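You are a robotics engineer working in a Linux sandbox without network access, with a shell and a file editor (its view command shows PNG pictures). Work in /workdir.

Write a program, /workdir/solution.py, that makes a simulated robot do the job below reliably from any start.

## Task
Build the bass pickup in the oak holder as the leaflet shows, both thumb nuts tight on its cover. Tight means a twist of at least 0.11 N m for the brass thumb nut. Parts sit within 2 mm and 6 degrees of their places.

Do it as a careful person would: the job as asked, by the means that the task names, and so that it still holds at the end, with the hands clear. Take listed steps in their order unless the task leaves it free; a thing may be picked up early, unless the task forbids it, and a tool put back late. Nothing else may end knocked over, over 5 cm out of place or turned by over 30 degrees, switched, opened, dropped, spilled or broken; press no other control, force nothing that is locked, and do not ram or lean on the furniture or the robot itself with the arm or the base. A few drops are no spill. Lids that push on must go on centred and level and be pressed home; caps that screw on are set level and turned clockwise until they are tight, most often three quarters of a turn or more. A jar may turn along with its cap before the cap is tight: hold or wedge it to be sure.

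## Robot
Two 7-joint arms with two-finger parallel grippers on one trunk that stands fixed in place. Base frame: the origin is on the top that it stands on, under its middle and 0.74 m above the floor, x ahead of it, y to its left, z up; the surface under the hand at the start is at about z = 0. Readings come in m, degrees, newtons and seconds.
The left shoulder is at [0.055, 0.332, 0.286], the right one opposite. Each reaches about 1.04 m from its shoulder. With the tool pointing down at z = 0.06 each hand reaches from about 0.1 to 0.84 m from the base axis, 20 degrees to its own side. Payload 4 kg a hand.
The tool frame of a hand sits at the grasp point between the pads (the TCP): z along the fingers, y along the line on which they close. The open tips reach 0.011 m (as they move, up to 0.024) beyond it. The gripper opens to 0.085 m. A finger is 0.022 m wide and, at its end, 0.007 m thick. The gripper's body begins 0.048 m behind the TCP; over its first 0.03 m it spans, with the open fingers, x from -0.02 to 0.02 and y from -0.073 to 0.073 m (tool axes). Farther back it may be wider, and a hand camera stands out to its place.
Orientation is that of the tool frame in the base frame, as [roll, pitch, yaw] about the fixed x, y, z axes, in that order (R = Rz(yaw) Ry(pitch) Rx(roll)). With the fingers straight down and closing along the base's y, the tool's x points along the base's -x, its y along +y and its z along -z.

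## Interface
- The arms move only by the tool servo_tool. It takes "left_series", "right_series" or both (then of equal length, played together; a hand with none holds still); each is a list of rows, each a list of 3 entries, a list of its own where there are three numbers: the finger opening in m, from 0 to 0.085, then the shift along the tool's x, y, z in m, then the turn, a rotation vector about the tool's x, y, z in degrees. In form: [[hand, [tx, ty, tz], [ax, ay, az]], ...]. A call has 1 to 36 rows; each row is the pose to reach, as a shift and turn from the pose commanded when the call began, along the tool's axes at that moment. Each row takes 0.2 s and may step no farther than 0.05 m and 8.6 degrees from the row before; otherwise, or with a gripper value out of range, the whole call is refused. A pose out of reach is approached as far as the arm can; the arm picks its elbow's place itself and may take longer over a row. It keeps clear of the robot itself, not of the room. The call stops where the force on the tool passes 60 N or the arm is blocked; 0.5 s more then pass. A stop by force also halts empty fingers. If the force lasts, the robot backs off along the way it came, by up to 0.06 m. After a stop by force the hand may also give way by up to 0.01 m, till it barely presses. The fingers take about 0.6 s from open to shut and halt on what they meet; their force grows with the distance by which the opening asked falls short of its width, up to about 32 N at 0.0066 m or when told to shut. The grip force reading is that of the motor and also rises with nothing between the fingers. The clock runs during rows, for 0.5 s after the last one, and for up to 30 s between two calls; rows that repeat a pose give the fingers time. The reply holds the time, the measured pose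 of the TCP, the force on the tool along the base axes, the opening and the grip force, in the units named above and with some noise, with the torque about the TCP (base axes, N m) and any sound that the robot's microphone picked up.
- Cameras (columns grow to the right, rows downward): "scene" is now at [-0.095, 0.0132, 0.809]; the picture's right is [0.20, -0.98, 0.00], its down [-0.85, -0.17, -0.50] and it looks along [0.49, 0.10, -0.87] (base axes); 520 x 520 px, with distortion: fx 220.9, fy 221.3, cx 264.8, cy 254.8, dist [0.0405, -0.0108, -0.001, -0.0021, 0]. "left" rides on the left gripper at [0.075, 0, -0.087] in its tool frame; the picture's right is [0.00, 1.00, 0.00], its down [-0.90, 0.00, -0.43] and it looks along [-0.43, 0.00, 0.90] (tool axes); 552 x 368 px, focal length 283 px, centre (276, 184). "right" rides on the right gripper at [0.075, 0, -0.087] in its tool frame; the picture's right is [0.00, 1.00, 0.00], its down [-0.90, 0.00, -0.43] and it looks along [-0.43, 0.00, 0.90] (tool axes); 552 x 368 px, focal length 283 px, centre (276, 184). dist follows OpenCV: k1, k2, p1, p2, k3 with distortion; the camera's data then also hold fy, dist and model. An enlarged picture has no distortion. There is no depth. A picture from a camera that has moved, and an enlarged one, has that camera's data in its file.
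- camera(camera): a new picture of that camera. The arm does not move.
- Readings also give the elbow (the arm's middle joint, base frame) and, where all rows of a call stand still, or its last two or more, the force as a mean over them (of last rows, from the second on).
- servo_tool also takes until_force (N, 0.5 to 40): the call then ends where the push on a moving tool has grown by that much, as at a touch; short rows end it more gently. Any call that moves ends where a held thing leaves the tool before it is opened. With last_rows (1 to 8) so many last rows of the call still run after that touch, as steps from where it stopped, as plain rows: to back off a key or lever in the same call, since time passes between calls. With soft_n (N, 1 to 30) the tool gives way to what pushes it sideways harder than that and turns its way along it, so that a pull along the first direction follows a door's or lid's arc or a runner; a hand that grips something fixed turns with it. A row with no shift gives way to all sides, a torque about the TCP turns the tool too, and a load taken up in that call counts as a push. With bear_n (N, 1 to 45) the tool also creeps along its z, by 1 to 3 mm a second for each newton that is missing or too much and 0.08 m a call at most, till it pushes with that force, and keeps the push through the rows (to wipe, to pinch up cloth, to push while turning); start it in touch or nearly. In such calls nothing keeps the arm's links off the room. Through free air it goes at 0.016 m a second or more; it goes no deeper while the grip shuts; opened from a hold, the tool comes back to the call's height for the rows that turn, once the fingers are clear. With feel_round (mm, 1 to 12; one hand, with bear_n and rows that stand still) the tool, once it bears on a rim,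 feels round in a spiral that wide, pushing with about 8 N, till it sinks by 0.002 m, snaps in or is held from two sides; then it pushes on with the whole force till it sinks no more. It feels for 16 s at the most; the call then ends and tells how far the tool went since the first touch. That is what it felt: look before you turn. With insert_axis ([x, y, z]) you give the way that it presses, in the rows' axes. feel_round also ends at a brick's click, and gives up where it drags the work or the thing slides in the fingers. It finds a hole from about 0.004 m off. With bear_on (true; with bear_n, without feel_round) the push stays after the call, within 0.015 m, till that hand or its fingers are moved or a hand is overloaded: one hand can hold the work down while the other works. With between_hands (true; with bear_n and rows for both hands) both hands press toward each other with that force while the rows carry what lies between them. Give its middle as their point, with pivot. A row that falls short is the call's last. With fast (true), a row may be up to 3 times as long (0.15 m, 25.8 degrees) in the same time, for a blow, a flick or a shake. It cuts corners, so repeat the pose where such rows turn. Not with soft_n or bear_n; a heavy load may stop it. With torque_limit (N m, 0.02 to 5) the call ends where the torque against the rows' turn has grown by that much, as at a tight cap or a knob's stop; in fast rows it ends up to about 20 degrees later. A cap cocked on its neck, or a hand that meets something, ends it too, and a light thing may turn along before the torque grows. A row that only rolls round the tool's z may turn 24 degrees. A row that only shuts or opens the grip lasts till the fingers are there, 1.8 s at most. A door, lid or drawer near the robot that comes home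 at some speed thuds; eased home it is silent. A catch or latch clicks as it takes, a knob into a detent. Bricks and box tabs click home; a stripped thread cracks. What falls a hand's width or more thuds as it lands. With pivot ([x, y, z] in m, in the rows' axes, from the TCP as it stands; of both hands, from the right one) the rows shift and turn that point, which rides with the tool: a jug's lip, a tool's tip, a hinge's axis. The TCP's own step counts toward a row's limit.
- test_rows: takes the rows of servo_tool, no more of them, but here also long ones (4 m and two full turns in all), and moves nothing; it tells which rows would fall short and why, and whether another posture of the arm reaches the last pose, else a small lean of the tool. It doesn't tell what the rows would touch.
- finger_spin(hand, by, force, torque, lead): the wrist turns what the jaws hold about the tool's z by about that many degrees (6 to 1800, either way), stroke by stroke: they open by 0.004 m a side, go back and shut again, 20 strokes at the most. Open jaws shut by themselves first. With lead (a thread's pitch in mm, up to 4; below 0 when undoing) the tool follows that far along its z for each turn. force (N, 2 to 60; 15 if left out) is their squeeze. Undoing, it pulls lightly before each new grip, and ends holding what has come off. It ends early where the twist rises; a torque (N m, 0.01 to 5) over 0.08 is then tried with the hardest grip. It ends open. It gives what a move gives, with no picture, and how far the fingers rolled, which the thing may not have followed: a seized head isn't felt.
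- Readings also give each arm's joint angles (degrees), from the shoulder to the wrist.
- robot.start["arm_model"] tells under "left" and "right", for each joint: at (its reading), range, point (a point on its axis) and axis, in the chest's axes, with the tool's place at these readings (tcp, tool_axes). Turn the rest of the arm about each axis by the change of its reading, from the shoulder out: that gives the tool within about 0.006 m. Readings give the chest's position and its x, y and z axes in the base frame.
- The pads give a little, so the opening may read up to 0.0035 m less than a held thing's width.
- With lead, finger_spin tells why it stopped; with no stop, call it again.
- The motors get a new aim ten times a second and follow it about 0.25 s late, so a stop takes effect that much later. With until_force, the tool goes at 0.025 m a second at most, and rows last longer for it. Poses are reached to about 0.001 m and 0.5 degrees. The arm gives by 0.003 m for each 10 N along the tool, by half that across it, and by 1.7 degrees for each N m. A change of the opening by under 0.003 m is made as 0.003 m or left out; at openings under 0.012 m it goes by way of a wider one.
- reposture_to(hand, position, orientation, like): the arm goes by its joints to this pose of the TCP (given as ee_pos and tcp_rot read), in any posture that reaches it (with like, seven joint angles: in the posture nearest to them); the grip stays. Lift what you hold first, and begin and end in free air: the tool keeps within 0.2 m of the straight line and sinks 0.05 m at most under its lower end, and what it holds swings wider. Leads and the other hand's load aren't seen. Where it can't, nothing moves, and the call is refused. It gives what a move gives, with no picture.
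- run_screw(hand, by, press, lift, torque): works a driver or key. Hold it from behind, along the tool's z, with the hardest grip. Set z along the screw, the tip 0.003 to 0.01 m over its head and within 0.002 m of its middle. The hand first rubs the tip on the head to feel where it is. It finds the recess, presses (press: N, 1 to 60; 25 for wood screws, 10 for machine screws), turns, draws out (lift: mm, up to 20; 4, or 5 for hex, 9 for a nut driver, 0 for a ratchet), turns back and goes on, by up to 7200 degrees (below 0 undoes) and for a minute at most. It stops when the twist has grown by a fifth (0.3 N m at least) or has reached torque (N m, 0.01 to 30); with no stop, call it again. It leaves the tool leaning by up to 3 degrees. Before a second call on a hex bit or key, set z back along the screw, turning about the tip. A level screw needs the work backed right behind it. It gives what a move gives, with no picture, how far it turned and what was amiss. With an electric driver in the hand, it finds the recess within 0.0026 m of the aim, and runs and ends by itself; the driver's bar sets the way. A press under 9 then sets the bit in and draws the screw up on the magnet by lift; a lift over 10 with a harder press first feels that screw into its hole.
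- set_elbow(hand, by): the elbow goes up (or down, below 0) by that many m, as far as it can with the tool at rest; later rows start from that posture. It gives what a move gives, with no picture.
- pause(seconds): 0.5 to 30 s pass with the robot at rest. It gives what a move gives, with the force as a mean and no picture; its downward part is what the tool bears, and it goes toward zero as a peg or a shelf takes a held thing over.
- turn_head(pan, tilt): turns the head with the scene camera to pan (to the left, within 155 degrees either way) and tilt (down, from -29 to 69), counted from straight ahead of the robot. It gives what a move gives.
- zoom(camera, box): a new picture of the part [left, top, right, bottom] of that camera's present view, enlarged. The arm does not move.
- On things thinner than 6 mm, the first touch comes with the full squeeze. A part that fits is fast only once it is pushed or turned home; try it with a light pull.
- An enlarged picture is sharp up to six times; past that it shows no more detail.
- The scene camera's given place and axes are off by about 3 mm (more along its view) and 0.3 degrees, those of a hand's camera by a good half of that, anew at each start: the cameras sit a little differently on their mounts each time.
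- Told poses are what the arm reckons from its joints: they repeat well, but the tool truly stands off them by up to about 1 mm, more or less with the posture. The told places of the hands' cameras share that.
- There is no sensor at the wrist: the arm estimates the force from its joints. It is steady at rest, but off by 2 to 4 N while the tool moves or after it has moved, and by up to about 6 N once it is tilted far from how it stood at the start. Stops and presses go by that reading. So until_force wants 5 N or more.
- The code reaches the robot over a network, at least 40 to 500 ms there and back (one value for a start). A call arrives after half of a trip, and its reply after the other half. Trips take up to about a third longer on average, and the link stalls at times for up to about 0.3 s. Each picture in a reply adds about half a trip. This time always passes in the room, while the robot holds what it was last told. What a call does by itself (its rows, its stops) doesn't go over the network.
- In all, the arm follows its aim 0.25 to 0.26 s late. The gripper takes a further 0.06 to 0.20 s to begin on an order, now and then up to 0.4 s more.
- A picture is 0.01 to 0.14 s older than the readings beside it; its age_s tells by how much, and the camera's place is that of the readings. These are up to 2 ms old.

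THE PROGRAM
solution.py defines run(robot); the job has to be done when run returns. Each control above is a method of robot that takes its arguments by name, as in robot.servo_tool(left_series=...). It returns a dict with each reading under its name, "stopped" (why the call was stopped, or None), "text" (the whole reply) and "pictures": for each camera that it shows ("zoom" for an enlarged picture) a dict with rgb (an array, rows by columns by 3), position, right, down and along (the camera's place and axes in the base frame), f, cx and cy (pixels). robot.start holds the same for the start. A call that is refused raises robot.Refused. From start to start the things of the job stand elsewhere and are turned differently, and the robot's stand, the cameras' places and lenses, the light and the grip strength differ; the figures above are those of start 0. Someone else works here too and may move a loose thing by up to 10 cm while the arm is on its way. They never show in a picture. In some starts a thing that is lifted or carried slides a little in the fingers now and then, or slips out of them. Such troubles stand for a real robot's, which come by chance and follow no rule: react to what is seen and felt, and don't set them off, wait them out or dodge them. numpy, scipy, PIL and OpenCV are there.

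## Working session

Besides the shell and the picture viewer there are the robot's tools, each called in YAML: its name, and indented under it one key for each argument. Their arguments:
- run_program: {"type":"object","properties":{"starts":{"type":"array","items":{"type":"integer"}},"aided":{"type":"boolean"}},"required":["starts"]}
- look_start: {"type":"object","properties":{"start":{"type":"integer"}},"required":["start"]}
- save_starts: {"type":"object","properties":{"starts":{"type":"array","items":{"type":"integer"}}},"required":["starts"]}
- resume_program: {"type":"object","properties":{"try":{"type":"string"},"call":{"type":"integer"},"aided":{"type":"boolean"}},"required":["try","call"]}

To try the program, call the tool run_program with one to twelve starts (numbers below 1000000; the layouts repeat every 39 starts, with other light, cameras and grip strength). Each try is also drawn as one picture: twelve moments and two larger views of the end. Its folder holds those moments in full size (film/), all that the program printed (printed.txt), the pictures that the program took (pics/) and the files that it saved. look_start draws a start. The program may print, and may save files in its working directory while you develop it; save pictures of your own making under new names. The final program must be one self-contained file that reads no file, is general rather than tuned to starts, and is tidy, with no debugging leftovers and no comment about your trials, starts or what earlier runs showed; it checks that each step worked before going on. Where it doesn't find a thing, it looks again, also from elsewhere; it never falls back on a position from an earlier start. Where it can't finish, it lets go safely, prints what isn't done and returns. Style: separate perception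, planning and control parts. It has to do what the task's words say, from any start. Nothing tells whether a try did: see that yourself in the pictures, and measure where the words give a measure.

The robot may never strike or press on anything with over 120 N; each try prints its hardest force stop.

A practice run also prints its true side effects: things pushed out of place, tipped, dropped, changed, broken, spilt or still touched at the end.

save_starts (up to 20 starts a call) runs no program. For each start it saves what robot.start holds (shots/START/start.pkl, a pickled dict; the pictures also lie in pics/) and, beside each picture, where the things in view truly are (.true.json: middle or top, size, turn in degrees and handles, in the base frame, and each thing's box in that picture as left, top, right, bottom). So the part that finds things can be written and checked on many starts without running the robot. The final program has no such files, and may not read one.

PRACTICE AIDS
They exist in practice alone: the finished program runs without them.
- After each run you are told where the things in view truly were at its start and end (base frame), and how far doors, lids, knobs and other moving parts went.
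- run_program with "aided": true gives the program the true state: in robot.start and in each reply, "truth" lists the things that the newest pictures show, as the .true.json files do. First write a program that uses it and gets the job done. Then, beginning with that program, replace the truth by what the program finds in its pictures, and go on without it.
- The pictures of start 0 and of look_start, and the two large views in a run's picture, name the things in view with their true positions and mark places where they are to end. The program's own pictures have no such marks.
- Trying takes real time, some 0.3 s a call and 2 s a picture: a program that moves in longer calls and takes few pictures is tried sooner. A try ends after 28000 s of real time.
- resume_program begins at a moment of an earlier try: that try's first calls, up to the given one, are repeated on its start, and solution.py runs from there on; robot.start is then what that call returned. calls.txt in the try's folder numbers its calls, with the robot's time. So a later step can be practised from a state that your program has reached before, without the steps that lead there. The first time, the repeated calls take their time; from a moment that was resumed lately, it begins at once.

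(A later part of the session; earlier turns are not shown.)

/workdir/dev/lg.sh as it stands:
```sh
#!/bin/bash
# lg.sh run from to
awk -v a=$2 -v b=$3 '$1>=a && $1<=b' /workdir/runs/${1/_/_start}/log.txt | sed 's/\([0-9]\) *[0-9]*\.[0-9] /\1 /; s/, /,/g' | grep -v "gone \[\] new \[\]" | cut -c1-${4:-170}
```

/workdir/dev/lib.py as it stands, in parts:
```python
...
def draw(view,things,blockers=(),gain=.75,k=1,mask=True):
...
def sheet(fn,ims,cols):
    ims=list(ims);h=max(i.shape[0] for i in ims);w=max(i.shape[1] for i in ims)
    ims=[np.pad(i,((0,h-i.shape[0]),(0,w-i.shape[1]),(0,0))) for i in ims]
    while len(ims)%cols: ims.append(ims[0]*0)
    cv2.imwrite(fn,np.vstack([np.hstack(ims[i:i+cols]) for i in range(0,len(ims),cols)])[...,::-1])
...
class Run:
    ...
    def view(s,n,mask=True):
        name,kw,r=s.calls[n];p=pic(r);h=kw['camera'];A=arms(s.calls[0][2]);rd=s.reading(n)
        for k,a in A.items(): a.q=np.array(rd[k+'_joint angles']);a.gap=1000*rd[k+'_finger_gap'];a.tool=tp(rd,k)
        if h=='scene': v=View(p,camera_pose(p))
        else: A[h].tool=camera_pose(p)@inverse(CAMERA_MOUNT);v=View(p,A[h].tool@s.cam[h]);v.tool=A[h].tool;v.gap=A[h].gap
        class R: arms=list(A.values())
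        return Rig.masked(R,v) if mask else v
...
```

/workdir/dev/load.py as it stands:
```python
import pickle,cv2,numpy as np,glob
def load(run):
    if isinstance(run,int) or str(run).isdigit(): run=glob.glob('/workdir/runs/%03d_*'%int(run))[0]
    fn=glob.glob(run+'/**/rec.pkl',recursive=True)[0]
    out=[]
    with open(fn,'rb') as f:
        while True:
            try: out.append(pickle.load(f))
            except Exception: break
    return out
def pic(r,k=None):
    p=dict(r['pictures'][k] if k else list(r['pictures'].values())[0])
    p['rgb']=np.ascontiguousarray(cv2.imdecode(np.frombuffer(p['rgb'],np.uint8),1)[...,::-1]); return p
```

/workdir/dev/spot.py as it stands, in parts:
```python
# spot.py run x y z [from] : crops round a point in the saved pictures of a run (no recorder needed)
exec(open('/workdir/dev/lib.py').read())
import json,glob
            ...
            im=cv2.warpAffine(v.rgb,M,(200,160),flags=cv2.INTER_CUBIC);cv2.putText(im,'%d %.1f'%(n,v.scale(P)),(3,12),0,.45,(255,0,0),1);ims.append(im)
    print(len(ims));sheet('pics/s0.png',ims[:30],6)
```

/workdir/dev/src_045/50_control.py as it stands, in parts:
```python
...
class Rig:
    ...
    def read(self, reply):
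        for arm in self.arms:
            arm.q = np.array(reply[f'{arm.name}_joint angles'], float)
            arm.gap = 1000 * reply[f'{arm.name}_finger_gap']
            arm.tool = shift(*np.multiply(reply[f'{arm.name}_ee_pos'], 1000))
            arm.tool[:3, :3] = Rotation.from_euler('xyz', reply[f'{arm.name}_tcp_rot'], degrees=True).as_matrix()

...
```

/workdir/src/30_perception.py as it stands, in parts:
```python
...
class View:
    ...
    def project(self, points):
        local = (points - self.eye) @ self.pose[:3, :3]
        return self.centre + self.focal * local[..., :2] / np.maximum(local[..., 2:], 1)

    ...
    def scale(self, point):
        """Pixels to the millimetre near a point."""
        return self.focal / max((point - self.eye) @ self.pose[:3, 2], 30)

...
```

run_program:
  starts: [109,116,117,118,119,120,121,122,123,124,125,126]

```text
start 109: the program ran to its end; ended at 1451 s after 477 calls; force stops 0; side effects: none; picture: runs/050_start109/film.png
truly, at the start (base frame, m): pickup base plate middle [0.215, -0.101, 0.019], turned -101.0 degrees; bar magnet middle [0.411, 0.04, 0.003], turned 66.0 degrees; wound coil middle [0.435, 0.204, 0.007], turned 146.0 degrees; bar magnet middle [0.461, -0.224, 0.003], turned 124.0 degrees; wound coil middle [0.18, 0.109, 0.007], turned -57.0 degrees; steel pole middle [0.362, 0.238, 0.01], turned -166.0 degrees; steel pole middle [0.348, 0.32, 0.01], turned -112.0 degrees; steel pole middle [0.44, 0.364, 0.01], turned -97.0 degrees; steel pole middle [0.416, 0.134, 0.01], turned 7.0 degrees; steel pole middle [0.479, 0.129, 0.01], turned -128.0 degrees; steel pole middle [0.347, 0.284, 0.01], turned 140.0 degrees; steel pole middle [0.38, 0.344, 0.01], turned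 -136.0 degrees; steel pole middle [0.398, 0.1, 0.01], turned -23.0 degrees; steel pole middle [0.409, 0.343, 0.01], turned -16.0 degrees; pickup cover middle [0.355, -0.137, 0.012], turned 110.0 degrees; brass thumb nut middle [0.388, 0.306, 0.006], turned -155.0 degrees
truly, at the end (base frame, m): pickup base plate middle [0.334, 0.078, 0.035], turned -90.0 degrees; bar magnet middle [0.346, 0.078, 0.024], turned 91.0 degrees; wound coil middle [0.346, 0.078, 0.035], turned 91.0 degrees; wound coil middle [0.322, 0.078, 0.035], turned -89.0 degrees; steel pole middle [0.346, 0.096, 0.037], turned -169.0 degrees; steel pole middle [0.323, 0.041, 0.037], turned 123.0 degrees; steel pole middle [0.322, 0.096, 0.037], turned -123.0 degrees; steel pole middle [0.346, 0.06, 0.037], turned 11.0 degrees; steel pole middle [0.346, 0.078, 0.037], turned -100.0 degrees; steel pole middle [0.346, 0.114, 0.037], turned 150.0 degrees; steel pole middle [0.322, 0.059, 0.037], turned 170.0 degrees; steel pole middle [0.347, 0.042, 0.037], turned -101.0 degrees; steel pole middle [0.321, 0.113, 0.037], turned 80.0 degrees; steel pole middle [0.322, 0.077, 0.037], turned -34.0 degrees; pickup cover middle [0.335, 0.077, 0.033], turned 90.0 degrees; brass thumb nut middle [0.334, 0.014, 0.051], turned -20.0 degrees
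The pickup is built and both thumb nuts are tight.
setbacks: 7
real time 1344 cpu 148

start 116: the program ran to its end; ended at 1342 s after 485 calls; force stops 0; side effects: none; picture: runs/050_start116/film.png
truly, at the start (base frame, m): pickup base plate middle [0.224, -0.108, 0.019], turned 67.0 degrees; bar magnet middle [0.459, -0.001, 0.003], turned -62.0 degrees; wound coil middle [0.144, 0.205, 0.007], turned 107.0 degrees; bar magnet middle [0.496, 0.151, 0.003], turned 85.0 degrees; wound coil middle [0.374, 0.349, 0.007], turned 119.0 degrees; steel pole middle [0.444, 0.145, 0.01], turned 63.0 degrees; steel pole middle [0.437, 0.364, 0.01], turned -75.0 degrees; steel pole middle [0.253, 0.072, 0.01], turned 41.0 degrees; steel pole middle [0.331, 0.468, 0.01], turned 66.0 degrees; steel pole middle [0.437, 0.331, 0.01], turned 30.0 degrees; steel pole middle [0.454, 0.411, 0.01], turned -170.0 degrees; steel pole middle [0.461, 0.09, 0.01], turned 40.0 degrees; pickup cover middle [0.359, -0.051, 0.012], turned -79.0 degrees; brass thumb nut middle [0.409, 0.134, 0.006], turned 90.0 degrees; brass thumb nut middle [0.407, 0.232, 0.006], turned -154.0 degrees; pole block middle [0.259, 0.392, 0.006], turned -90.0 degrees
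truly, at the end (base frame, m): pickup base plate middle [0.334, 0.177, 0.035], turned 90.0 degrees; wound coil middle [0.323, 0.176, 0.035], turned -90.0 degrees; bar magnet middle [0.322, 0.177, 0.024], turned -90.0 degrees; wound coil middle [0.346, 0.176, 0.035], turned 90.0 degrees; steel pole middle [0.347, 0.14, 0.037], turned 146.0 degrees; steel pole middle [0.323, 0.14, 0.037], turned -101.0 degrees; steel pole middle [0.323, 0.212, 0.037], turned -56.0 degrees; steel pole middle [0.347, 0.176, 0.037], turned 34.0 degrees; steel pole middle [0.323, 0.176, 0.037], turned 33.0 degrees; steel pole middle [0.347, 0.212, 0.037], turned -12.0 degrees; steel pole middle [0.323, 0.194, 0.037], turned -99.0 degrees; steel pole middle [0.323, 0.158, 0.037], turned 168.0 degrees; steel pole middle [0.347, 0.158, 0.037], turned -34.0 degrees; steel pole middle [0.347, 0.194, 0.037], turned 56.0 degrees; pickup cover middle [0.335, 0.176, 0.033], turned -90.0 degrees; brass thumb nut middle [0.334, 0.113, 0.051], turned -12.0 degrees
The pickup is built and both thumb nuts are tight.
setbacks: 0
real time 1233 cpu 126

start 117: the program ran to its end; ended at 1578 s after 491 calls; force stops 0; side effects: none; picture: runs/050_start117/film.png
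truly, at the start (base frame, m): pickup base plate middle [0.435, 0.107, 0.019], turned -110.0 degrees; bar magnet middle [0.21, 0.035, 0.003], turned -63.0 degrees; wound coil middle [0.139, 0.186, 0.007], turned -84.0 degrees; bar magnet middle [0.535, -0.226, 0.003], turned 123.0 degrees; wound coil middle [0.541, 0.365, 0.007], turned -73.0 degrees; steel pole middle [0.353, 0.367, 0.01], turned 124.0 degrees; steel pole middle [0.229, -0.016, 0.005], turned -155.0 degrees; steel pole middle [0.407, 0.223, 0.01], turned 45.0 degrees; steel pole middle [0.224, 0.171, 0.01], turned 97.0 degrees; steel pole middle [0.469, -0.044, 0.01], turned -91.0 degrees; steel pole middle [0.394, 0.364, 0.01], turned -124.0 degrees; steel pole middle [0.329, 0.238, 0.01], turned 164.0 degrees; steel pole middle [0.239, 0.141, 0.01], turned 56.0 degrees; steel pole middle [0.173, 0.38, 0.01], turned -134.0 degrees; steel pole middle [0.373, 0.29, 0.01], turned 69.0 degrees; pickup cover middle [0.402, -0.153, 0.012], turned -40.0 degrees
truly, at the end (base frame, m): pickup base plate middle [0.334, 0.077, 0.035], turned -90.0 degrees; bar magnet middle [0.323, 0.076, 0.024], turned -90.0 degrees; wound coil middle [0.347, 0.076, 0.035], turned 90.0 degrees; wound coil middle [0.323, 0.076, 0.035], turned -90.0 degrees; steel pole middle [0.323, 0.058, 0.037], turned -11.0 degrees; steel pole middle [0.323, 0.076, 0.037], turned 123.0 degrees; steel pole middle [0.347, 0.076, 0.037], turned 34.0 degrees; steel pole middle [0.323, 0.112, 0.037], turned -79.0 degrees; steel pole middle [0.346, 0.094, 0.037], turned -56.0 degrees; steel pole middle [0.323, 0.04, 0.037], turned -144.0 degrees; steel pole middle [0.347, 0.058, 0.037], turned 131.0 degrees; steel pole middle [0.347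, 0.04, 0.037], turned 168.0 degrees; steel pole middle [0.323, 0.094, 0.037], turned 170.0 degrees; steel pole middle [0.346, 0.112, 0.037], turned 57.0 degrees; pickup cover middle [0.335, 0.076, 0.033], turned -90.0 degrees; brass thumb nut middle [0.334, 0.141, 0.051], turned -102.0 degrees
The pickup is built and both thumb nuts are tight.
setbacks: 4
real time 1324 cpu 151

start 118: the program ran to its end; ended at 1315 s after 481 calls; force stops 0; side effects: none; picture: runs/050_start118/film.png
truly, at the start (base frame, m): pickup base plate middle [0.118, -0.078, 0.019], turned 90.0 degrees; bar magnet middle [0.474, -0.068, 0.003], turned -96.0 degrees; wound coil middle [0.444, 0.084, 0.007], turned 32.0 degrees; bar magnet middle [0.532, -0.18, 0.003], turned -107.0 degrees; wound coil middle [0.415, 0.235, 0.007], turned -102.0 degrees; steel pole middle [0.159, 0.261, 0.01], turned 158.0 degrees; steel pole middle [0.462, 0.246, 0.01], turned 123.0 degrees; steel pole middle [0.263, 0.081, 0.01], turned 129.0 degrees; steel pole middle [0.503, 0.331, 0.01], turned 2.0 degrees; steel pole middle [0.258, 0.135, 0.01], turned 126.0 degrees; steel pole middle [0.346, 0.302, 0.01], turned 114.0 degrees; steel pole middle [0.291, -0.032, 0.01], turned -112.0 degrees; steel pole middle [0.179, 0.046, 0.01], turned -135.0 degrees; steel pole middle [0.162, 0.185, 0.01], turned 67.0 degrees; steel pole middle [0.353, 0.238, 0.01], turned 151.0 degrees; pickup cover middle [0.298, -0.138, 0.012], turned -112.0 degrees
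truly, at the end (base frame, m): pickup base plate middle [0.334, 0.077, 0.035], turned 90.0 degrees; bar magnet middle [0.347, 0.077, 0.024], turned -90.0 degrees; wound coil middle [0.347, 0.078, 0.035], turned 90.0 degrees; wound coil middle [0.323, 0.077, 0.035], turned -90.0 degrees; steel pole middle [0.323, 0.113, 0.037], turned -124.0 degrees; steel pole middle [0.323, 0.042, 0.037], turned 102.0 degrees; steel pole middle [0.347, 0.042, 0.037], turned -151.0 degrees; steel pole middle [0.323, 0.078, 0.037], turned -11.0 degrees; steel pole middle [0.347, 0.06, 0.037], turned 124.0 degrees; steel pole middle [0.323, 0.06, 0.037], turned 102.0 degrees; steel pole middle [0.347, 0.078, 0.037], turned -101.0 degrees; steel pole middle [0.347, 0.096, 0.037], turned -123.0 degrees; steel pole middle [0.323, 0.096, 0.037], turned 125.0 degrees; steel pole middle [0.347, 0.114, 0.037], turned 136.0 degrees; pickup cover middle [0.335, 0.077, 0.033], turned -90.0 degrees; brass thumb nut middle [0.334, 0.141, 0.051], turned 76.0 degrees
The pickup is built and both thumb nuts are tight.
setbacks: 1
real time 1268 cpu 114

start 119: the program ran to its end; ended at 2265 s after 852 calls; force stops 0; side effects: none; picture: runs/050_start119/film.png
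truly, at the start (base frame, m): pickup base plate middle [0.436, -0.105, 0.019], turned 111.0 degrees; bar magnet middle [0.448, 0.124, 0.003], turned 164.0 degrees; wound coil middle [0.426, 0.051, 0.007], turned 156.0 degrees; bar magnet middle [0.48, -0.255, 0.003], turned 18.0 degrees; wound coil middle [0.48, 0.373, 0.007], turned -138.0 degrees; steel pole middle [0.423, 0.253, 0.01], turned -176.0 degrees; steel pole middle [0.336, 0.315, 0.01], turned 94.0 degrees; steel pole middle [0.19, 0.232, 0.01], turned -170.0 degrees; steel pole middle [0.381, 0.188, 0.01], turned 85.0 degrees; steel pole middle [0.246, 0.101, 0.01], turned -161.0 degrees; steel pole middle [0.451, 0.142, 0.005], turned 162.0 degrees; steel pole middle [0.249, 0.07, 0.01], turned -102.0 degrees; steel pole middle [0.368, 0.327, 0.01], turned 39.0 degrees; steel pole middle [0.337, 0.219, 0.01], turned -156.0 degrees; pickup cover middle [0.245, -0.157, 0.012], turned -102.0 degrees; brass thumb nut middle [0.21, 0.128, 0.006], turned 141.0 degrees
truly, at the end (base frame, m): pickup base plate middle [0.334, 0.077, 0.035], turned 90.0 degrees; bar magnet middle [0.322, 0.078, 0.024], turned 91.0 degrees; wound coil middle [0.347, 0.077, 0.035], turned 91.0 degrees; wound coil middle [0.323, 0.077, 0.035], turned 90.0 degrees; steel pole middle [0.323, 0.041, 0.037], turned 169.0 degrees; steel pole middle [0.323, 0.059, 0.037], turned 34.0 degrees; steel pole middle [0.323, 0.077, 0.037], turned -103.0 degrees; steel pole middle [0.347, 0.078, 0.037], turned 80.0 degrees; steel pole middle [0.347, 0.06, 0.037], turned -144.0 degrees; steel pole middle [0.323, 0.095, 0.037], turned 33.0 degrees; steel pole middle [0.347, 0.042, 0.037], turned -145.0 degrees; steel pole middle [0.322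, 0.113, 0.037], turned -154.0 degrees; steel pole middle [0.346, 0.095, 0.037], turned -165.0 degrees; steel pole middle [0.346, 0.113, 0.037], turned 58.0 degrees; pickup cover middle [0.335, 0.077, 0.033], turned -90.0 degrees; brass thumb nut middle [0.334, 0.141, 0.051], turned -44.0 degrees
The pickup is built and both thumb nuts are tight.
setbacks: 24
real time 1495 cpu 159

start 120: the program ran to its end; ended at 1268 s after 489 calls; force stops 0; side effects: none; picture: runs/050_start120/film.png
truly, at the start (base frame, m): pickup base plate middle [0.133, 0.059, 0.019], turned -133.0 degrees; bar magnet middle [0.438, 0.047, 0.003], turned 22.0 degrees; wound coil middle [0.388, 0.427, 0.007], turned -87.0 degrees; bar magnet middle [0.429, -0.058, 0.003], turned 37.0 degrees; wound coil middle [0.481, 0.467, 0.007], turned -55.0 degrees; steel pole middle [0.438, 0.198, 0.01], turned 177.0 degrees; steel pole middle [0.233, 0.279, 0.01], turned 52.0 degrees; steel pole middle [0.284, 0.489, 0.01], turned -82.0 degrees; steel pole middle [0.369, 0.304, 0.01], turned 143.0 degrees; steel pole middle [0.334, 0.379, 0.01], turned -7.0 degrees; steel pole middle [0.193, 0.22, 0.01], turned 63.0 degrees; steel pole middle [0.395, 0.118, 0.01], turned -77.0 degrees; steel pole middle [0.188, 0.359, 0.01], turned 152.0 degrees; steel pole middle [0.325, 0.321, 0.01], turned 144.0 degrees; steel pole middle [0.277, 0.123, 0.01], turned 152.0 degrees; pickup cover middle [0.307, -0.034, 0.012], turned -83.0 degrees
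truly, at the end (base frame, m): pickup base plate middle [0.334, 0.177, 0.035], turned -90.0 degrees; bar magnet middle [0.346, 0.177, 0.024], turned 91.0 degrees; wound coil middle [0.347, 0.176, 0.035], turned -90.0 degrees; bar magnet middle [0.323, 0.177, 0.024], turned -89.0 degrees; wound coil middle [0.323, 0.176, 0.035], turned -90.0 degrees; steel pole middle [0.347, 0.176, 0.037], turned 168.0 degrees; steel pole middle [0.323, 0.158, 0.037], turned 113.0 degrees; steel pole middle [0.323, 0.212, 0.037], turned -103.0 degrees; steel pole middle [0.347, 0.194, 0.037], turned 115.0 degrees; steel pole middle [0.323, 0.14, 0.037], turned -33.0 degrees; steel pole middle [0.323, 0.176, 0.037], turned 79.0 degrees; steel pole middle [0.347, 0.158, 0.037], turned -8.0 degrees; steel pole middle [0.323, 0.194, 0.037], turned -79.0 degrees; steel pole middle [0.347, 0.212, 0.037], turned 119.0 degrees; steel pole middle [0.347, 0.14, 0.037], turned -123.0 degrees; pickup cover middle [0.335, 0.176, 0.033], turned -90.0 degrees
The pickup is built and both thumb nuts are tight.
setbacks: 0
real time 1226 cpu 106

start 121: the program ran to its end; ended at 1280 s after 467 calls; force stops 0; side effects: none; picture: runs/050_start121/film.png
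truly, at the start (base frame, m): pickup base plate middle [0.181, 0.228, 0.019], turned -37.0 degrees; bar magnet middle [0.424, 0.31, 0.003], turned -120.0 degrees; wound coil middle [0.431, 0.496, 0.007], turned -175.0 degrees; bar magnet middle [0.542, 0.239, 0.003], turned -69.0 degrees; wound coil middle [0.376, 0.709, 0.007], turned -11.0 degrees; steel pole middle [0.333, 0.627, 0.01], turned 92.0 degrees; steel pole middle [0.464, 0.557, 0.01], turned -99.0 degrees; steel pole middle [0.366, 0.642, 0.01], turned 164.0 degrees; steel pole middle [0.412, 0.658, 0.01], turned 111.0 degrees; steel pole middle [0.399, 0.411, 0.01], turned -75.0 degrees; burnt valve middle [0.296, 0.049, 0.063], turned -105.0 degrees; burnt valve middle [0.296, -0.015, 0.063], turned -55.0 degrees; output valve middle [0.242, 0.049, 0.063], turned -62.0 degrees; output valve middle [0.242, -0.015, 0.063], turned -122.0 degrees; shield can middle [0.304, -0.167, 0.101], turned -90.0 degrees; preamp valve middle [0.304, -0.167, 0.099], turned -90.0 degrees
truly, at the end (base frame, m): pickup base plate middle [0.334, 0.477, 0.035], turned 90.0 degrees; bar magnet middle [0.346, 0.477, 0.024], turned -91.0 degrees; wound coil middle [0.346, 0.477, 0.035], turned -90.0 degrees; bar magnet middle [0.322, 0.477, 0.024], turned -90.0 degrees; wound coil middle [0.322, 0.477, 0.035], turned -90.0 degrees; steel pole middle [0.323, 0.495, 0.037], turned -56.0 degrees; steel pole middle [0.347, 0.459, 0.037], turned 96.0 degrees; steel pole middle [0.323, 0.459, 0.037], turned 168.0 degrees; steel pole middle [0.347, 0.477, 0.037], turned -57.0 degrees; steel pole middle [0.323, 0.477, 0.037], turned -34.0 degrees; steel pole middle [0.347, 0.495, 0.037], turned 132.0 degrees; steel pole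 middle [0.323, 0.513, 0.037], turned -11.0 degrees; steel pole middle [0.347, 0.513, 0.037], turned 101.0 degrees; steel pole middle [0.347, 0.441, 0.037], turned -147.0 degrees; pickup cover middle [0.335, 0.476, 0.033], turned 90.0 degrees; brass thumb nut middle [0.335, 0.541, 0.051], turned -161.0 degrees
The pickup is built and both thumb nuts are tight.
setbacks: 0
real time 1289 cpu 121

start 122: the program ran to its end; ended at 1369 s after 485 calls; force stops 0; side effects: none; picture: runs/050_start122/film.png
truly, at the start (base frame, m): pickup base plate middle [0.219, -0.183, 0.019], turned 12.0 degrees; bar magnet middle [0.251, -0.069, 0.003], turned -108.0 degrees; wound coil middle [0.163, 0.13, 0.007], turned -104.0 degrees; bar magnet middle [0.45, 0.171, 0.003], turned -99.0 degrees; wound coil middle [0.392, 0.282, 0.007], turned 57.0 degrees; steel pole middle [0.433, 0.095, 0.01], turned 156.0 degrees; steel pole middle [0.482, 0.291, 0.01], turned 71.0 degrees; steel pole middle [0.211, 0.199, 0.01], turned 21.0 degrees; steel pole middle [0.148, 0.338, 0.01], turned -86.0 degrees; steel pole middle [0.395, 0.064, 0.01], turned -120.0 degrees; steel pole middle [0.243, 0.157, 0.01], turned -6.0 degrees; steel pole middle [0.169, 0.291, 0.01], turned 47.0 degrees; steel pole middle [0.136, 0.364, 0.01], turned -121.0 degrees; steel pole middle [0.214, 0.131, 0.01], turned 35.0 degrees; steel pole middle [0.397, 0.172, 0.01], turned -124.0 degrees; pickup cover middle [0.439, -0.116, 0.012], turned 58.0 degrees
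truly, at the end (base frame, m): pickup base plate middle [0.334, 0.077, 0.035], turned 90.0 degrees; bar magnet middle [0.323, 0.078, 0.024], turned -89.0 degrees; wound coil middle [0.323, 0.077, 0.035], turned -90.0 degrees; bar magnet middle [0.347, 0.078, 0.024], turned -89.0 degrees; wound coil middle [0.346, 0.077, 0.035], turned 91.0 degrees; steel pole middle [0.347, 0.06, 0.037], turned 170.0 degrees; steel pole middle [0.323, 0.06, 0.037], turned -33.0 degrees; steel pole middle [0.323, 0.041, 0.037], turned 20.0 degrees; steel pole middle [0.323, 0.096, 0.037], turned 12.0 degrees; steel pole middle [0.347, 0.042, 0.037], turned 170.0 degrees; steel pole middle [0.346, 0.096, 0.037], turned -13.0 degrees; steel pole middle [0.323, 0.078, 0.037], turned 102.0 degrees; steel pole middle [0.322, 0.113, 0.037], turned -33.0 degrees; steel pole middle [0.346, 0.114, 0.037], turned 16.0 degrees; steel pole middle [0.347, 0.078, 0.037], turned -100.0 degrees; pickup cover middle [0.335, 0.077, 0.033], turned 90.0 degrees
The pickup is built and both thumb nuts are tight.
setbacks: 2
real time 1269 cpu 113

start 123: the program ran to its end; ended at 1439 s after 489 calls; force stops 0; side effects: none; picture: runs/050_start123/film.png
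truly, at the start (base frame, m): pickup base plate middle [0.185, -0.052, 0.019], turned -115.0 degrees; bar magnet middle [0.442, 0.09, 0.003], turned -30.0 degrees; wound coil middle [0.099, 0.468, 0.007], turned -154.0 degrees; bar magnet middle [0.446, -0.055, 0.003], turned -85.0 degrees; wound coil middle [0.451, 0.204, 0.007], turned -64.0 degrees; steel pole middle [0.3, 0.274, 0.01], turned 113.0 degrees; steel pole middle [0.359, 0.418, 0.01], turned 6.0 degrees; steel pole middle [0.432, 0.355, 0.01], turned 4.0 degrees; steel pole middle [0.272, 0.155, 0.01], turned -173.0 degrees; steel pole middle [0.447, 0.408, 0.01], turned -86.0 degrees; steel pole middle [0.319, 0.347, 0.01], turned 43.0 degrees; steel pole middle [0.394, 0.407, 0.01], turned -26.0 degrees; steel pole middle [0.389, 0.265, 0.01], turned 46.0 degrees; pickup cover middle [0.367, -0.058, 0.012], turned 86.0 degrees; brass thumb nut middle [0.417, 0.321, 0.006], turned 62.0 degrees; brass thumb nut middle [0.176, 0.135, 0.006], turned -60.0 degrees
truly, at the end (base frame, m): pickup base plate middle [0.334, 0.177, 0.035], turned -90.0 degrees; wound coil middle [0.323, 0.177, 0.035], turned -90.0 degrees; wound coil middle [0.347, 0.177, 0.035], turned -90.0 degrees; steel pole middle [0.323, 0.195, 0.037], turned -121.0 degrees; steel pole middle [0.323, 0.213, 0.037], turned 101.0 degrees; steel pole middle [0.323, 0.141, 0.037], turned -11.0 degrees; steel pole middle [0.347, 0.195, 0.037], turned -34.0 degrees; steel pole middle [0.323, 0.159, 0.037], turned -123.0 degrees; steel pole middle [0.347, 0.177, 0.037], turned -12.0 degrees; steel pole middle [0.347, 0.213, 0.037], turned -56.0 degrees; steel pole middle [0.323, 0.177, 0.037], turned -124.0 degrees; steel pole middle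 [0.347, 0.159, 0.037], turned -41.0 degrees; pickup cover middle [0.335, 0.176, 0.033], turned 90.0 degrees; brass thumb nut middle [0.334, 0.241, 0.051], turned -75.0 degrees; brass thumb nut middle [0.335, 0.113, 0.051], turned -63.0 degrees
The pickup is built and both thumb nuts are tight.
setbacks: 4
real time 1265 cpu 133

start 124: the program ran to its end; ended at 1481 s after 500 calls; force stops 0; side effects: none; picture: runs/050_start124/film.png
truly, at the start (base frame, m): pickup base plate middle [0.239, 0.078, 0.019], turned 88.0 degrees; bar magnet middle [0.206, 0.272, 0.003], turned -6.0 degrees; wound coil middle [0.434, 0.356, 0.007], turned 86.0 degrees; bar magnet middle [0.423, 0.147, 0.003], turned -116.0 degrees; wound coil middle [0.167, 0.379, 0.007], turned -51.0 degrees; steel pole middle [0.431, 0.268, 0.01], turned -96.0 degrees; steel pole middle [0.324, 0.546, 0.01], turned 19.0 degrees; steel pole middle [0.36, 0.509, 0.01], turned -124.0 degrees; steel pole middle [0.43, 0.46, 0.01], turned 139.0 degrees; steel pole middle [0.26, 0.212, 0.01], turned 43.0 degrees; steel pole middle [0.365, 0.407, 0.01], turned 148.0 degrees; pickup cover middle [0.359, -0.023, 0.012], turned 173.0 degrees; brass thumb nut middle [0.447, 0.074, 0.006], turned 139.0 degrees; burnt valve middle [0.296, -0.151, 0.063], turned -105.0 degrees; output valve middle [0.242, -0.151, 0.063], turned -62.0 degrees; burnt valve middle [0.296, -0.215, 0.063], turned -55.0 degrees
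truly, at the end (base frame, m): pickup base plate middle [0.334, 0.277, 0.035], turned 90.0 degrees; bar magnet middle [0.346, 0.278, 0.024], turned 90.0 degrees; wound coil middle [0.346, 0.277, 0.035], turned 90.0 degrees; bar magnet middle [0.322, 0.278, 0.024], turned -90.0 degrees; wound coil middle [0.322, 0.277, 0.035], turned 90.0 degrees; steel pole middle [0.322, 0.295, 0.037], turned -99.0 degrees; steel pole middle [0.346, 0.241, 0.037], turned -168.0 degrees; steel pole middle [0.347, 0.313, 0.037], turned -12.0 degrees; steel pole middle [0.322, 0.313, 0.037], turned 56.0 degrees; steel pole middle [0.346, 0.295, 0.037], turned -147.0 degrees; steel pole middle [0.346, 0.277, 0.037], turned 104.0 degrees; steel pole middle [0.322, 0.277, 0.037], turned -23.0 degrees; steel pole middle [0.322, 0.242, 0.037], turned 102.0 degrees; steel pole middle [0.346, 0.259, 0.037], turned 123.0 degrees; pickup cover middle [0.335, 0.277, 0.033], turned -90.0 degrees; brass thumb nut middle [0.334, 0.341, 0.051], turned 136.0 degrees
The pickup is built and both thumb nuts are tight.
setbacks: 0
real time 1299 cpu 114

start 125: the program ran to its end; ended at 1348 s after 529 calls; force stops 0; side effects: none; picture: runs/050_start125/film.png
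truly, at the start (base frame, m): pickup base plate middle [0.248, 0.319, 0.019], turned 113.0 degrees; bar magnet middle [0.247, 0.459, 0.003], turned -65.0 degrees; wound coil middle [0.24, 0.574, 0.007], turned 15.0 degrees; bar magnet middle [0.485, 0.21, 0.003], turned 47.0 degrees; wound coil middle [0.064, 0.634, 0.007], turned 111.0 degrees; steel pole middle [0.401, 0.555, 0.01], turned -152.0 degrees; steel pole middle [0.141, 0.528, 0.01], turned -55.0 degrees; steel pole middle [0.464, 0.509, 0.01], turned -69.0 degrees; steel pole middle [0.369, 0.726, 0.01], turned 2.0 degrees; steel pole middle [0.408, 0.353, 0.01], turned -170.0 degrees; steel pole middle [0.495, 0.543, 0.01], turned 59.0 degrees; steel pole middle [0.116, 0.715, 0.01], turned -95.0 degrees; steel pole middle [0.474, 0.589, 0.01], turned 44.0 degrees; steel pole middle [0.163, 0.766, 0.01], turned -135.0 degrees; steel pole middle [0.148, 0.559, 0.01], turned 80.0 degrees; pickup cover middle [0.462, 0.4, 0.012], turned -86.0 degrees
truly, at the end (base frame, m): pickup base plate middle [0.334, 0.477, 0.035], turned -90.0 degrees; bar magnet middle [0.323, 0.477, 0.024], turned 90.0 degrees; wound coil middle [0.347, 0.477, 0.035], turned -90.0 degrees; wound coil middle [0.323, 0.478, 0.035], turned 90.0 degrees; steel pole middle [0.347, 0.441, 0.037], turned 130.0 degrees; steel pole middle [0.323, 0.514, 0.037], turned -28.0 degrees; steel pole middle [0.347, 0.459, 0.037], turned -78.0 degrees; steel pole middle [0.323, 0.442, 0.037], turned -55.0 degrees; steel pole middle [0.347, 0.477, 0.037], turned -79.0 degrees; steel pole middle [0.347, 0.495, 0.037], turned 41.0 degrees; steel pole middle [0.323, 0.459, 0.037], turned -145.0 degrees; steel pole middle [0.347, 0.513,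 0.037], turned 88.0 degrees; steel pole middle [0.323, 0.477, 0.037], turned 90.0 degrees; steel pole middle [0.323, 0.496, 0.037], turned 100.0 degrees; pickup cover middle [0.334, 0.477, 0.033], turned -91.0 degrees; brass thumb nut middle [0.334, 0.541, 0.051], turned -61.0 degrees
The pickup is built and both thumb nuts are tight.
setbacks: 0
real time 1228 cpu 123

start 126: the program ran to its end; ended at 1492 s after 525 calls; force stops 0; side effects: none; picture: runs/050_start126/film.png
truly, at the start (base frame, m): pickup base plate middle [0.178, -0.206, 0.019], turned 7.0 degrees; bar magnet middle [0.433, 0.016, 0.003], turned 114.0 degrees; wound coil middle [0.405, 0.268, 0.007], turned -86.0 degrees; bar magnet middle [0.435, -0.167, 0.003], turned -99.0 degrees; wound coil middle [0.456, 0.143, 0.007], turned -111.0 degrees; steel pole middle [0.359, 0.361, 0.01], turned -18.0 degrees; steel pole middle [0.43, -0.013, 0.01], turned 58.0 degrees; steel pole middle [0.484, 0.048, 0.01], turned -141.0 degrees; steel pole middle [0.32, 0.23, 0.01], turned -161.0 degrees; pickup cover middle [0.347, -0.175, 0.012], turned 90.0 degrees; brass thumb nut middle [0.409, -0.098, 0.006], turned 155.0 degrees; scrap tray middle [0.429, -0.381, 0.015], turned -90.0 degrees; burnt valve middle [0.296, -0.351, 0.063], turned -105.0 degrees; pickup leaflet middle [0.618, 0.077, 0.133], turned -90.0 degrees; burnt valve middle [0.296, -0.415, 0.063], turned -55.0 degrees; output valve middle [0.242, -0.351, 0.063], turned -62.0 degrees
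truly, at the end (base frame, m): pickup base plate middle [0.334, 0.077, 0.035], turned 90.0 degrees; bar magnet middle [0.346, 0.077, 0.024], turned 90.0 degrees; wound coil middle [0.346, 0.077, 0.035], turned -90.0 degrees; bar magnet middle [0.322, 0.077, 0.024], turned -90.0 degrees; wound coil middle [0.322, 0.077, 0.035], turned -90.0 degrees; steel pole middle [0.322, 0.077, 0.037], turned 62.0 degrees; steel pole middle [0.322, 0.059, 0.037], turned -146.0 degrees; steel pole middle [0.346, 0.041, 0.037], turned 123.0 degrees; steel pole middle [0.346, 0.077, 0.037], turned -170.0 degrees; steel pole middle [0.346, 0.113, 0.037], turned -12.0 degrees; steel pole middle [0.322, 0.095, 0.037], turned -102.0 degrees; steel pole middle [0.346, 0.059, 0.037], turned -124.0 degrees; steel pole middle [0.346, 0.095, 0.037], turned -170.0 degrees; steel pole middle [0.322, 0.113, 0.037], turned 100.0 degrees; pickup cover middle [0.334, 0.077, 0.033], turned 90.0 degrees; brass thumb nut middle [0.334, 0.141, 0.051], turned 126.0 degrees
The pickup is built and both thumb nuts are tight.
setbacks: 7
real time 1290 cpu 137
```

```bash
cd /workdir; cp -r src dev/src_050; for s in 109 117 118 119 122 123 126; do echo "== $s"; grep SETBACK runs/050_start$s/log.txt | awk '{$2="";$3="";$4="";print}' | cut -c1-100 | uniq -f1 -c; done
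```

```text
== 109
      1 35    base plate the left arm was stopped on its way
      1 35    base plate the base plate has slipped out of the fingers
      1 51    base plate the left arm was stopped on its way
      1 51    base plate the base plate has slipped out of the fingers
      1 79    near magnet the left arm was stopped on its way
      1 79    near magnet the magnet has slipped out of the fingers
      1 210    far pole 5 the pole has gone from its place
== 117
      1 70    near magnet the fingers did not get hold of the magnet
      1 248    near pole 2 the right arm was stopped on its way
      1 248    near pole 2 the pole has slipped out of the fingers
      1 253    near pole 2 the pole has gone from its place
== 118
      1 58    far magnet the fingers did not get hold of the magnet
== 119
      1 244    near pole 3 the left arm was stopped on its way
      1 244    near pole 3 the pole has slipped out of the fingers
      1 361    right thumb nut the thumb nut has slipped out of the fingers
      3 434    left thumb nut the fingers did not get hold of the thumb nut
      1 473    left thumb nut no thumb nut is to be found
      1 486    left thumb nut the fingers did not get hold of the thumb nut
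      2 501    left thumb nut no thumb nut is to be found
      2 538    left thumb nut the thumb nut has gone from its place
      3 560    left thumb nut no thumb nut is to be found
      3 611    left thumb nut the thumb nut has gone from its place
      2 661    left thumb nut no thumb nut is to be found
      4 710    left thumb nut the fingers did not get hold of the thumb nut
== 122
      1 108    near coil the coil has slipped out of the fingers
      1 282    near pole 4 the pole has gone from its place
== 123
      1 59    far magnet the right arm was stopped on its way
      1 59    far magnet the magnet has slipped out of the fingers
      1 316    near pole 5 the pole has gone from its place
      1 426    left thumb nut the fingers did not get hold of the thumb nut
== 126
      1 68    near magnet the magnet has gone from its place
      1 80    near magnet the magnet has slipped out of the fingers
      1 112    far coil the coil has slipped out of the fingers
      1 234    far pole 5 the left arm was stopped on its way
      1 234    far pole 5 the pole has slipped out of the fingers
      1 301    near pole 3 the right arm was stopped on its way
      1 302    near pole 3 the pole has slipped out of the fingers
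```

```bash
cd /workdir; dev/lg.sh 050_119 352 790 170 | grep -v "look_at\|inspect\|register\|remeas\|attempt\|spin\|held" | grep -v "^ *[0-9]* observe gone \[\] new \[\]" | awk 'NR<=52' | sed 's/thumb nut/nut/g'; echo; dev/lg.sh 050_117 62 74 150 | grep -v "attempt"; dev/lg.sh 050_118 50 62 150 | grep -v "attempt\|register\|remeas"
```

```text
 352 fetching [nut@[211.2,127.4,6.0] h-0 up1.00 s0.75,Move(right [211.2,127.4,28.3] tilt0 yaw30 gap32 c1.9)]
 357 fetching [nut@[211.3,127.5,6.0] h0 up1.00 s0.78,Move(right [211.3,127.5,28.3] tilt0 yaw30 gap32 c0.7)]
 359 lower -0.6 err [-0.2 -0.4] z 27.7
 361 !! SETBACK right nut the nut has slipped out of the fingers
 364 observe gone [] new ['nut@[199.8,146.8,6.0] h-180 up-1.00 s0.54']
 364 fetching [nut@[217.3,183.2,6.0] h0 up1.00 s0.76,Move(right [217.3,183.2,28.3] tilt0 yaw15 gap32 c1.1)]
 366 fetching [nut@[217.3,183.1,6.0] h-0 up1.00 s0.81,Move(right [217.3,183.1,28.3] tilt0 yaw15 gap32 c0.9)]
 368 lower -0.6 err [-0.1  0. ] z 27.7
 372 bring [right nut] -> Move(right [334.3,11.5,73.9] tilt-1 yaw-90 gap20 c0.3)
 374 lower -0.5 err [-0.1 -0.3] z 86.4
 377 lower 3.9 err [-0.2  0.2] z 76.9
 377 insert right nut True
 380 screwing Move(right [334.3,12.9,74.2] tilt0 yaw70 gap26 c12.7)[ 39.  34. -17. 105.  14.  43.   6.]
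 384 lower -0.8 err [ 0.1 -0.1] z 72.1
 425 fetching [nut@[199.9,146.8,6.0] h180 up-1.00 s0.59,Move(right [183.6,146.9,25.4] tilt-42 yaw180 gap32 c11.6)]
 428 fetching [nut@[200.1,147.2,6.0] h-180 up-1.00 s0.72,Move(right [183.8,147.1,25.4] tilt-42 yaw-180 gap32 c10.7)]
 430 lower -0.2 err [-0.7 -0. ] z 25.2
 434 !! SETBACK left nut the fingers did not get hold of the nut
 436 observe gone [] new ['nut@[229.5,191.6,6.0] h-180 up-1.00 s0.50']
 436 fetching [nut@[229.5,191.6,6.0] h-180 up-1.00 s0.50,Move(right [229.6,175.3,25.4] tilt-42 yaw-90 gap32 c12.8)]
 439 fetching [nut@[229.0,190.8,6.0] h180 up-1.00 s0.78,Move(right [229.0,174.6,25.4] tilt-42 yaw-90 gap32 c10.8)]
 441 lower -0.4 err [-0.5 -0.1] z 25.0
 445 !! SETBACK left nut the fingers did not get hold of the nut
 448 observe gone [] new ['nut@[234.4,204.3,6.0] h-180 up-1.00 s0.57']
 448 fetching [nut@[234.4,204.3,6.0] h-180 up-1.00 s0.57,Move(right [234.4,188.0,25.4] tilt-42 yaw-90 gap32 c11.8)]
 451 fetching [nut@[234.1,203.8,6.0] h-179 up-1.00 s0.72,Move(right [234.3,187.6,25.4] tilt-42 yaw-89 gap32 c10.7)]
 453 lower 0.1 err [ 0.  -0.3] z 25.5
 457 !! SETBACK left nut the fingers did not get hold of the nut
 473 !! SETBACK left nut no nut is to be found
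 478 observe gone [] new ['nut@[234.8,211.1,6.0] h180 up-1.00 s0.52']
 478 fetching [nut@[234.8,211.1,6.0] h180 up-1.00 s0.52,Move(right [234.7,188.9,25.4] tilt42 yaw90 gap32 c14.5)]
 480 fetching [nut@[234.5,210.7,6.0] h180 up-1.00 s0.62,Move(right [234.5,188.5,25.4] tilt42 yaw90 gap32 c13.0)]
 482 lower 0.2 err [ 0.2 -0.2] z 25.6
 486 !! SETBACK left nut the fingers did not get hold of the nut
 501 !! SETBACK left nut no nut is to be found
 521 !! SETBACK left nut no nut is to be found
 536 observe gone [] new ['nut@[233.5,214.3,14.5] h1 up0.98 s0.57']
 536 fetching [nut@[233.5,214.3,14.5] h1 up0.98 s0.57,Move(right [233.5,214.3,36.8] tilt0 yaw61 gap32 c4.4)]
 538 observe gone ['nut@[233.5,214.3,14.5] h1 up0.98 s0.57'] new []
 538 !! SETBACK left nut the nut has gone from its place
 540 observe gone [] new ['nut@[236.0,216.6,16.2] h180 up-0.99 s0.55']
 540 fetching [nut@[236.0,216.6,16.2] h180 up-0.99 s0.55,Move(right [236.0,200.4,35.6] tilt-42 yaw-90 gap32 c12.3)]
 543 observe gone ['nut@[236.0,216.6,16.2] h180 up-0.99 s0.55'] new []
 543 !! SETBACK left nut the nut has gone from its place
 560 !! SETBACK left nut no nut is to be found
 581 !! SETBACK left nut no nut is to be found
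 600 !! SETBACK left nut no nut is to be found
 609 observe gone [] new ['nut@[234.1,214.2,15.2] h1 up0.99 s0.79']
 609 fetching [nut@[234.1,214.2,15.2] h1 up0.99 s0.79,Move(right [234.1,214.2,46.5] tilt0 yaw60 gap0 c0.2 stroke [ 35. -61.])]
 611 observe gone ['nut@[234.1,214.2,15.2] h1 up0.99 s0.79'] new []
 611 !! SETBACK left nut the nut has gone from its place
 613 observe gone [] new ['nut@[235.9,216.2,16.8] h180 up-1.00 s0.53']

  64 observe gone [] new ['magnet@[209.6,34.8,3.3] h117 up1.00 s0.75','pole@[173.1,378.7,9.5] h-0 up1.00 s0.79','pole@[408.1,416.2,4.6] h66 up0.00 s0.
  64 fetching [magnet@[204.1,36.3,18.6] h114 up-0.61 s0.79,Move(right [197.7,50.5,32.5] tilt-42 yaw-66 gap22 c20.4)]
  66 lower 0.3 err [-0.3  0.3] z 32.8
  70 !! SETBACK near magnet the fingers did not get hold of the magnet
  72 look_at [[204.1,36.3,18.6],210] -> view
  72 fetching [magnet@[210.1,35.3,3.3] h117 up1.00 s0.57,Move(right [210.1,35.3,26.0] tilt0 yaw-63 gap31 c0.8)]
  74 observe gone [] new ['pole@[237.7,157.6,4.6] h93 up0.00 s0.50']
  74 fetching [magnet@[209.5,34.9,3.3] h117 up1.00 s0.63,Move(right [209.5,34.9,25.9] tilt0 yaw-63 gap31 c0.5)]
  50 inspect True [-0.3,-0.5,-0.4,-0.1,0.2,0.0] s0.40
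  50 fetching [magnet@[476.9,-67.4,3.3] h84 up1.00 s0.62,Move(left [476.9,-67.4,25.9] tilt0 yaw-96 gap31 c3.0)]
  52 fetching [magnet@[474.1,-67.0,3.3] h83 up1.00 s0.67,Move(left [474.1,-67.0,26.0] tilt0 yaw-97 gap31 c1.5)]
  54 lower -0.1 err [-0.1 -0.4] z 25.9
  58 !! SETBACK far magnet the fingers did not get hold of the magnet
  60 look_at [[474.1,-67.0,3.3],210] -> view
  60 observe gone [] new ['magnet@[464.7,-3.0,3.3] h84 up1.00 s0.81']
  60 fetching [magnet@[464.7,-3.0,3.3] h84 up1.00 s0.81,Move(left [464.7,-3.0,26.0] tilt0 yaw-96 gap31 c1.0)]
  62 fetching [magnet@[464.3,-3.1,3.5] h84 up1.00 s0.71,Move(left [464.3,-3.1,26.1] tilt0 yaw-96 gap31 c0.9)]
```

```bash
cd /workdir; export OMP_NUM_THREADS=1 OPENBLAS_NUM_THREADS=1; dev/lg.sh 050_119 690 800 130 | grep "fetching\|bring\|setting\|insert\|SETB" | sed 's/thumb nut/nut/g' | awk '{k=$2; if(k!="fetching" || p!="fetching") print; p=k}' | head -24; python3 - <<'E'
exec(open('/workdir/dev/lib.py').read())
R=Run('050_119');ims=[]
for n in (360,431,442,454,483):
    r=R.calls[n][2];print(n,np.array(r['right_ee_pos'])*1000,r['right_finger_gap'],r['right_gripper_force'],r['right_force'],r['stopped'])
for n,p in ((357,(211,127,6)),(364,(200,147,6)),(428,(200,147,6)),(439,(229,191,6)),(451,(234,204,6)),(459,(234,210,6)),(480,(234,211,6)),(538,(234,214,6)),(543,(234,214,6)),(611,(234,214,6))):
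    if R.calls[n][0]!='zoom': continue
    v=R.view(n);P=np.array(p,float);uv=v.project(P);k=4/v.scale(P);M=np.array([[k,0,110-k*uv[0]],[0,k,90-k*uv[1]]])
    im=cv2.warpAffine(draw(v,[],gain=.6,mask=False),M,(220,180),flags=cv2.INTER_CUBIC);cv2.putText(im,'%d'%n,(3,12),0,.45,(255,0,0),1);ims.append(im)
sheet('pics/s0.png',ims,5)
E
```

```text
 692 fetching [nut@[240.1,212.4,15.2] h179 up-0.98 s0.50,Move(right [240.1,212.4,46.7] tilt0 yaw60 gap0 c0.3 stroke [ 12. -6
 710 !! SETBACK left nut the fingers did not get hold of the nut
 712 fetching [nut@[287.2,161.8,6.0] h-1 up1.00 s0.49,Move(right [287.2,161.8,28.3] tilt0 yaw164 gap32 c5.8)]
 723 !! SETBACK left nut the fingers did not get hold of the nut
 730 fetching [nut@[289.0,164.4,6.0] h180 up-1.00 s0.54,Move(right [283.2,165.9,28.3] tilt0 yaw-15 gap32 c4.1)]
 737 bring [left nut] -> None
 737 setting_down Move(right [347.8,237.2,28.3] tilt-0 yaw0 gap28 c1.1)
 742 fetching [nut@[354.3,237.2,6.0] h180 up-1.00 s1.00,Move(right [368.3,229.1,25.4] tilt-42 yaw-30 gap32 c11.2)]
 750 !! SETBACK left nut the fingers did not get hold of the nut
 752 fetching [nut@[343.6,241.3,6.0] h180 up-1.00 s0.53,Move(right [357.6,233.2,25.4] tilt-42 yaw-30 gap32 c11.6)]
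 760 !! SETBACK left nut the fingers did not get hold of the nut
 762 fetching [nut@[333.8,244.5,6.0] h180 up-1.00 s0.56,Move(right [347.9,236.3,25.4] tilt-42 yaw-30 gap32 c11.6)]
 768 bring [left nut] -> None
 768 setting_down Move(right [235.0,75.8,24.7] tilt48 yaw-90 gap28 c5.4)
 774 fetching [nut@[235.2,56.8,7.7] h124 up-0.00 s1.00,Move(left [235.2,39.5,26.5] tilt-38 yaw-90 gap32 c1.5)]
 783 bring [left nut] -> None
 783 setting_down Move(left [235.2,17.5,23.9] tilt52 yaw90 gap28 c5.8)
 788 fetching [nut@[235.6,36.9,6.0] h90 up1.00 s1.00,Move(left [235.6,36.9,28.3] tilt0 yaw75 gap32 c2.2)]
 797 bring [left nut] -> Move(left [334.0,141.1,71.1] tilt-1 yaw91 gap20 c0.7)
360 [211.  127.1  27.9] 0.014 36.2 [1.8, 0.3, 0.6] None
431 [183.4 146.9  25.2] 0.0 30.0 [0.6, 2.9, 2.2] None
442 [229.1 174.3  25.2] 0.0 29.3 [0.7, 0.4, 0.6] None
454 [234.4 187.2  27.5] 0.0 26.3 [1.1, -0.3, 4.2] None
483 [234.9 187.9  26. ] 0.0 27.2 [1.2, 0.8, 1.7] None
```

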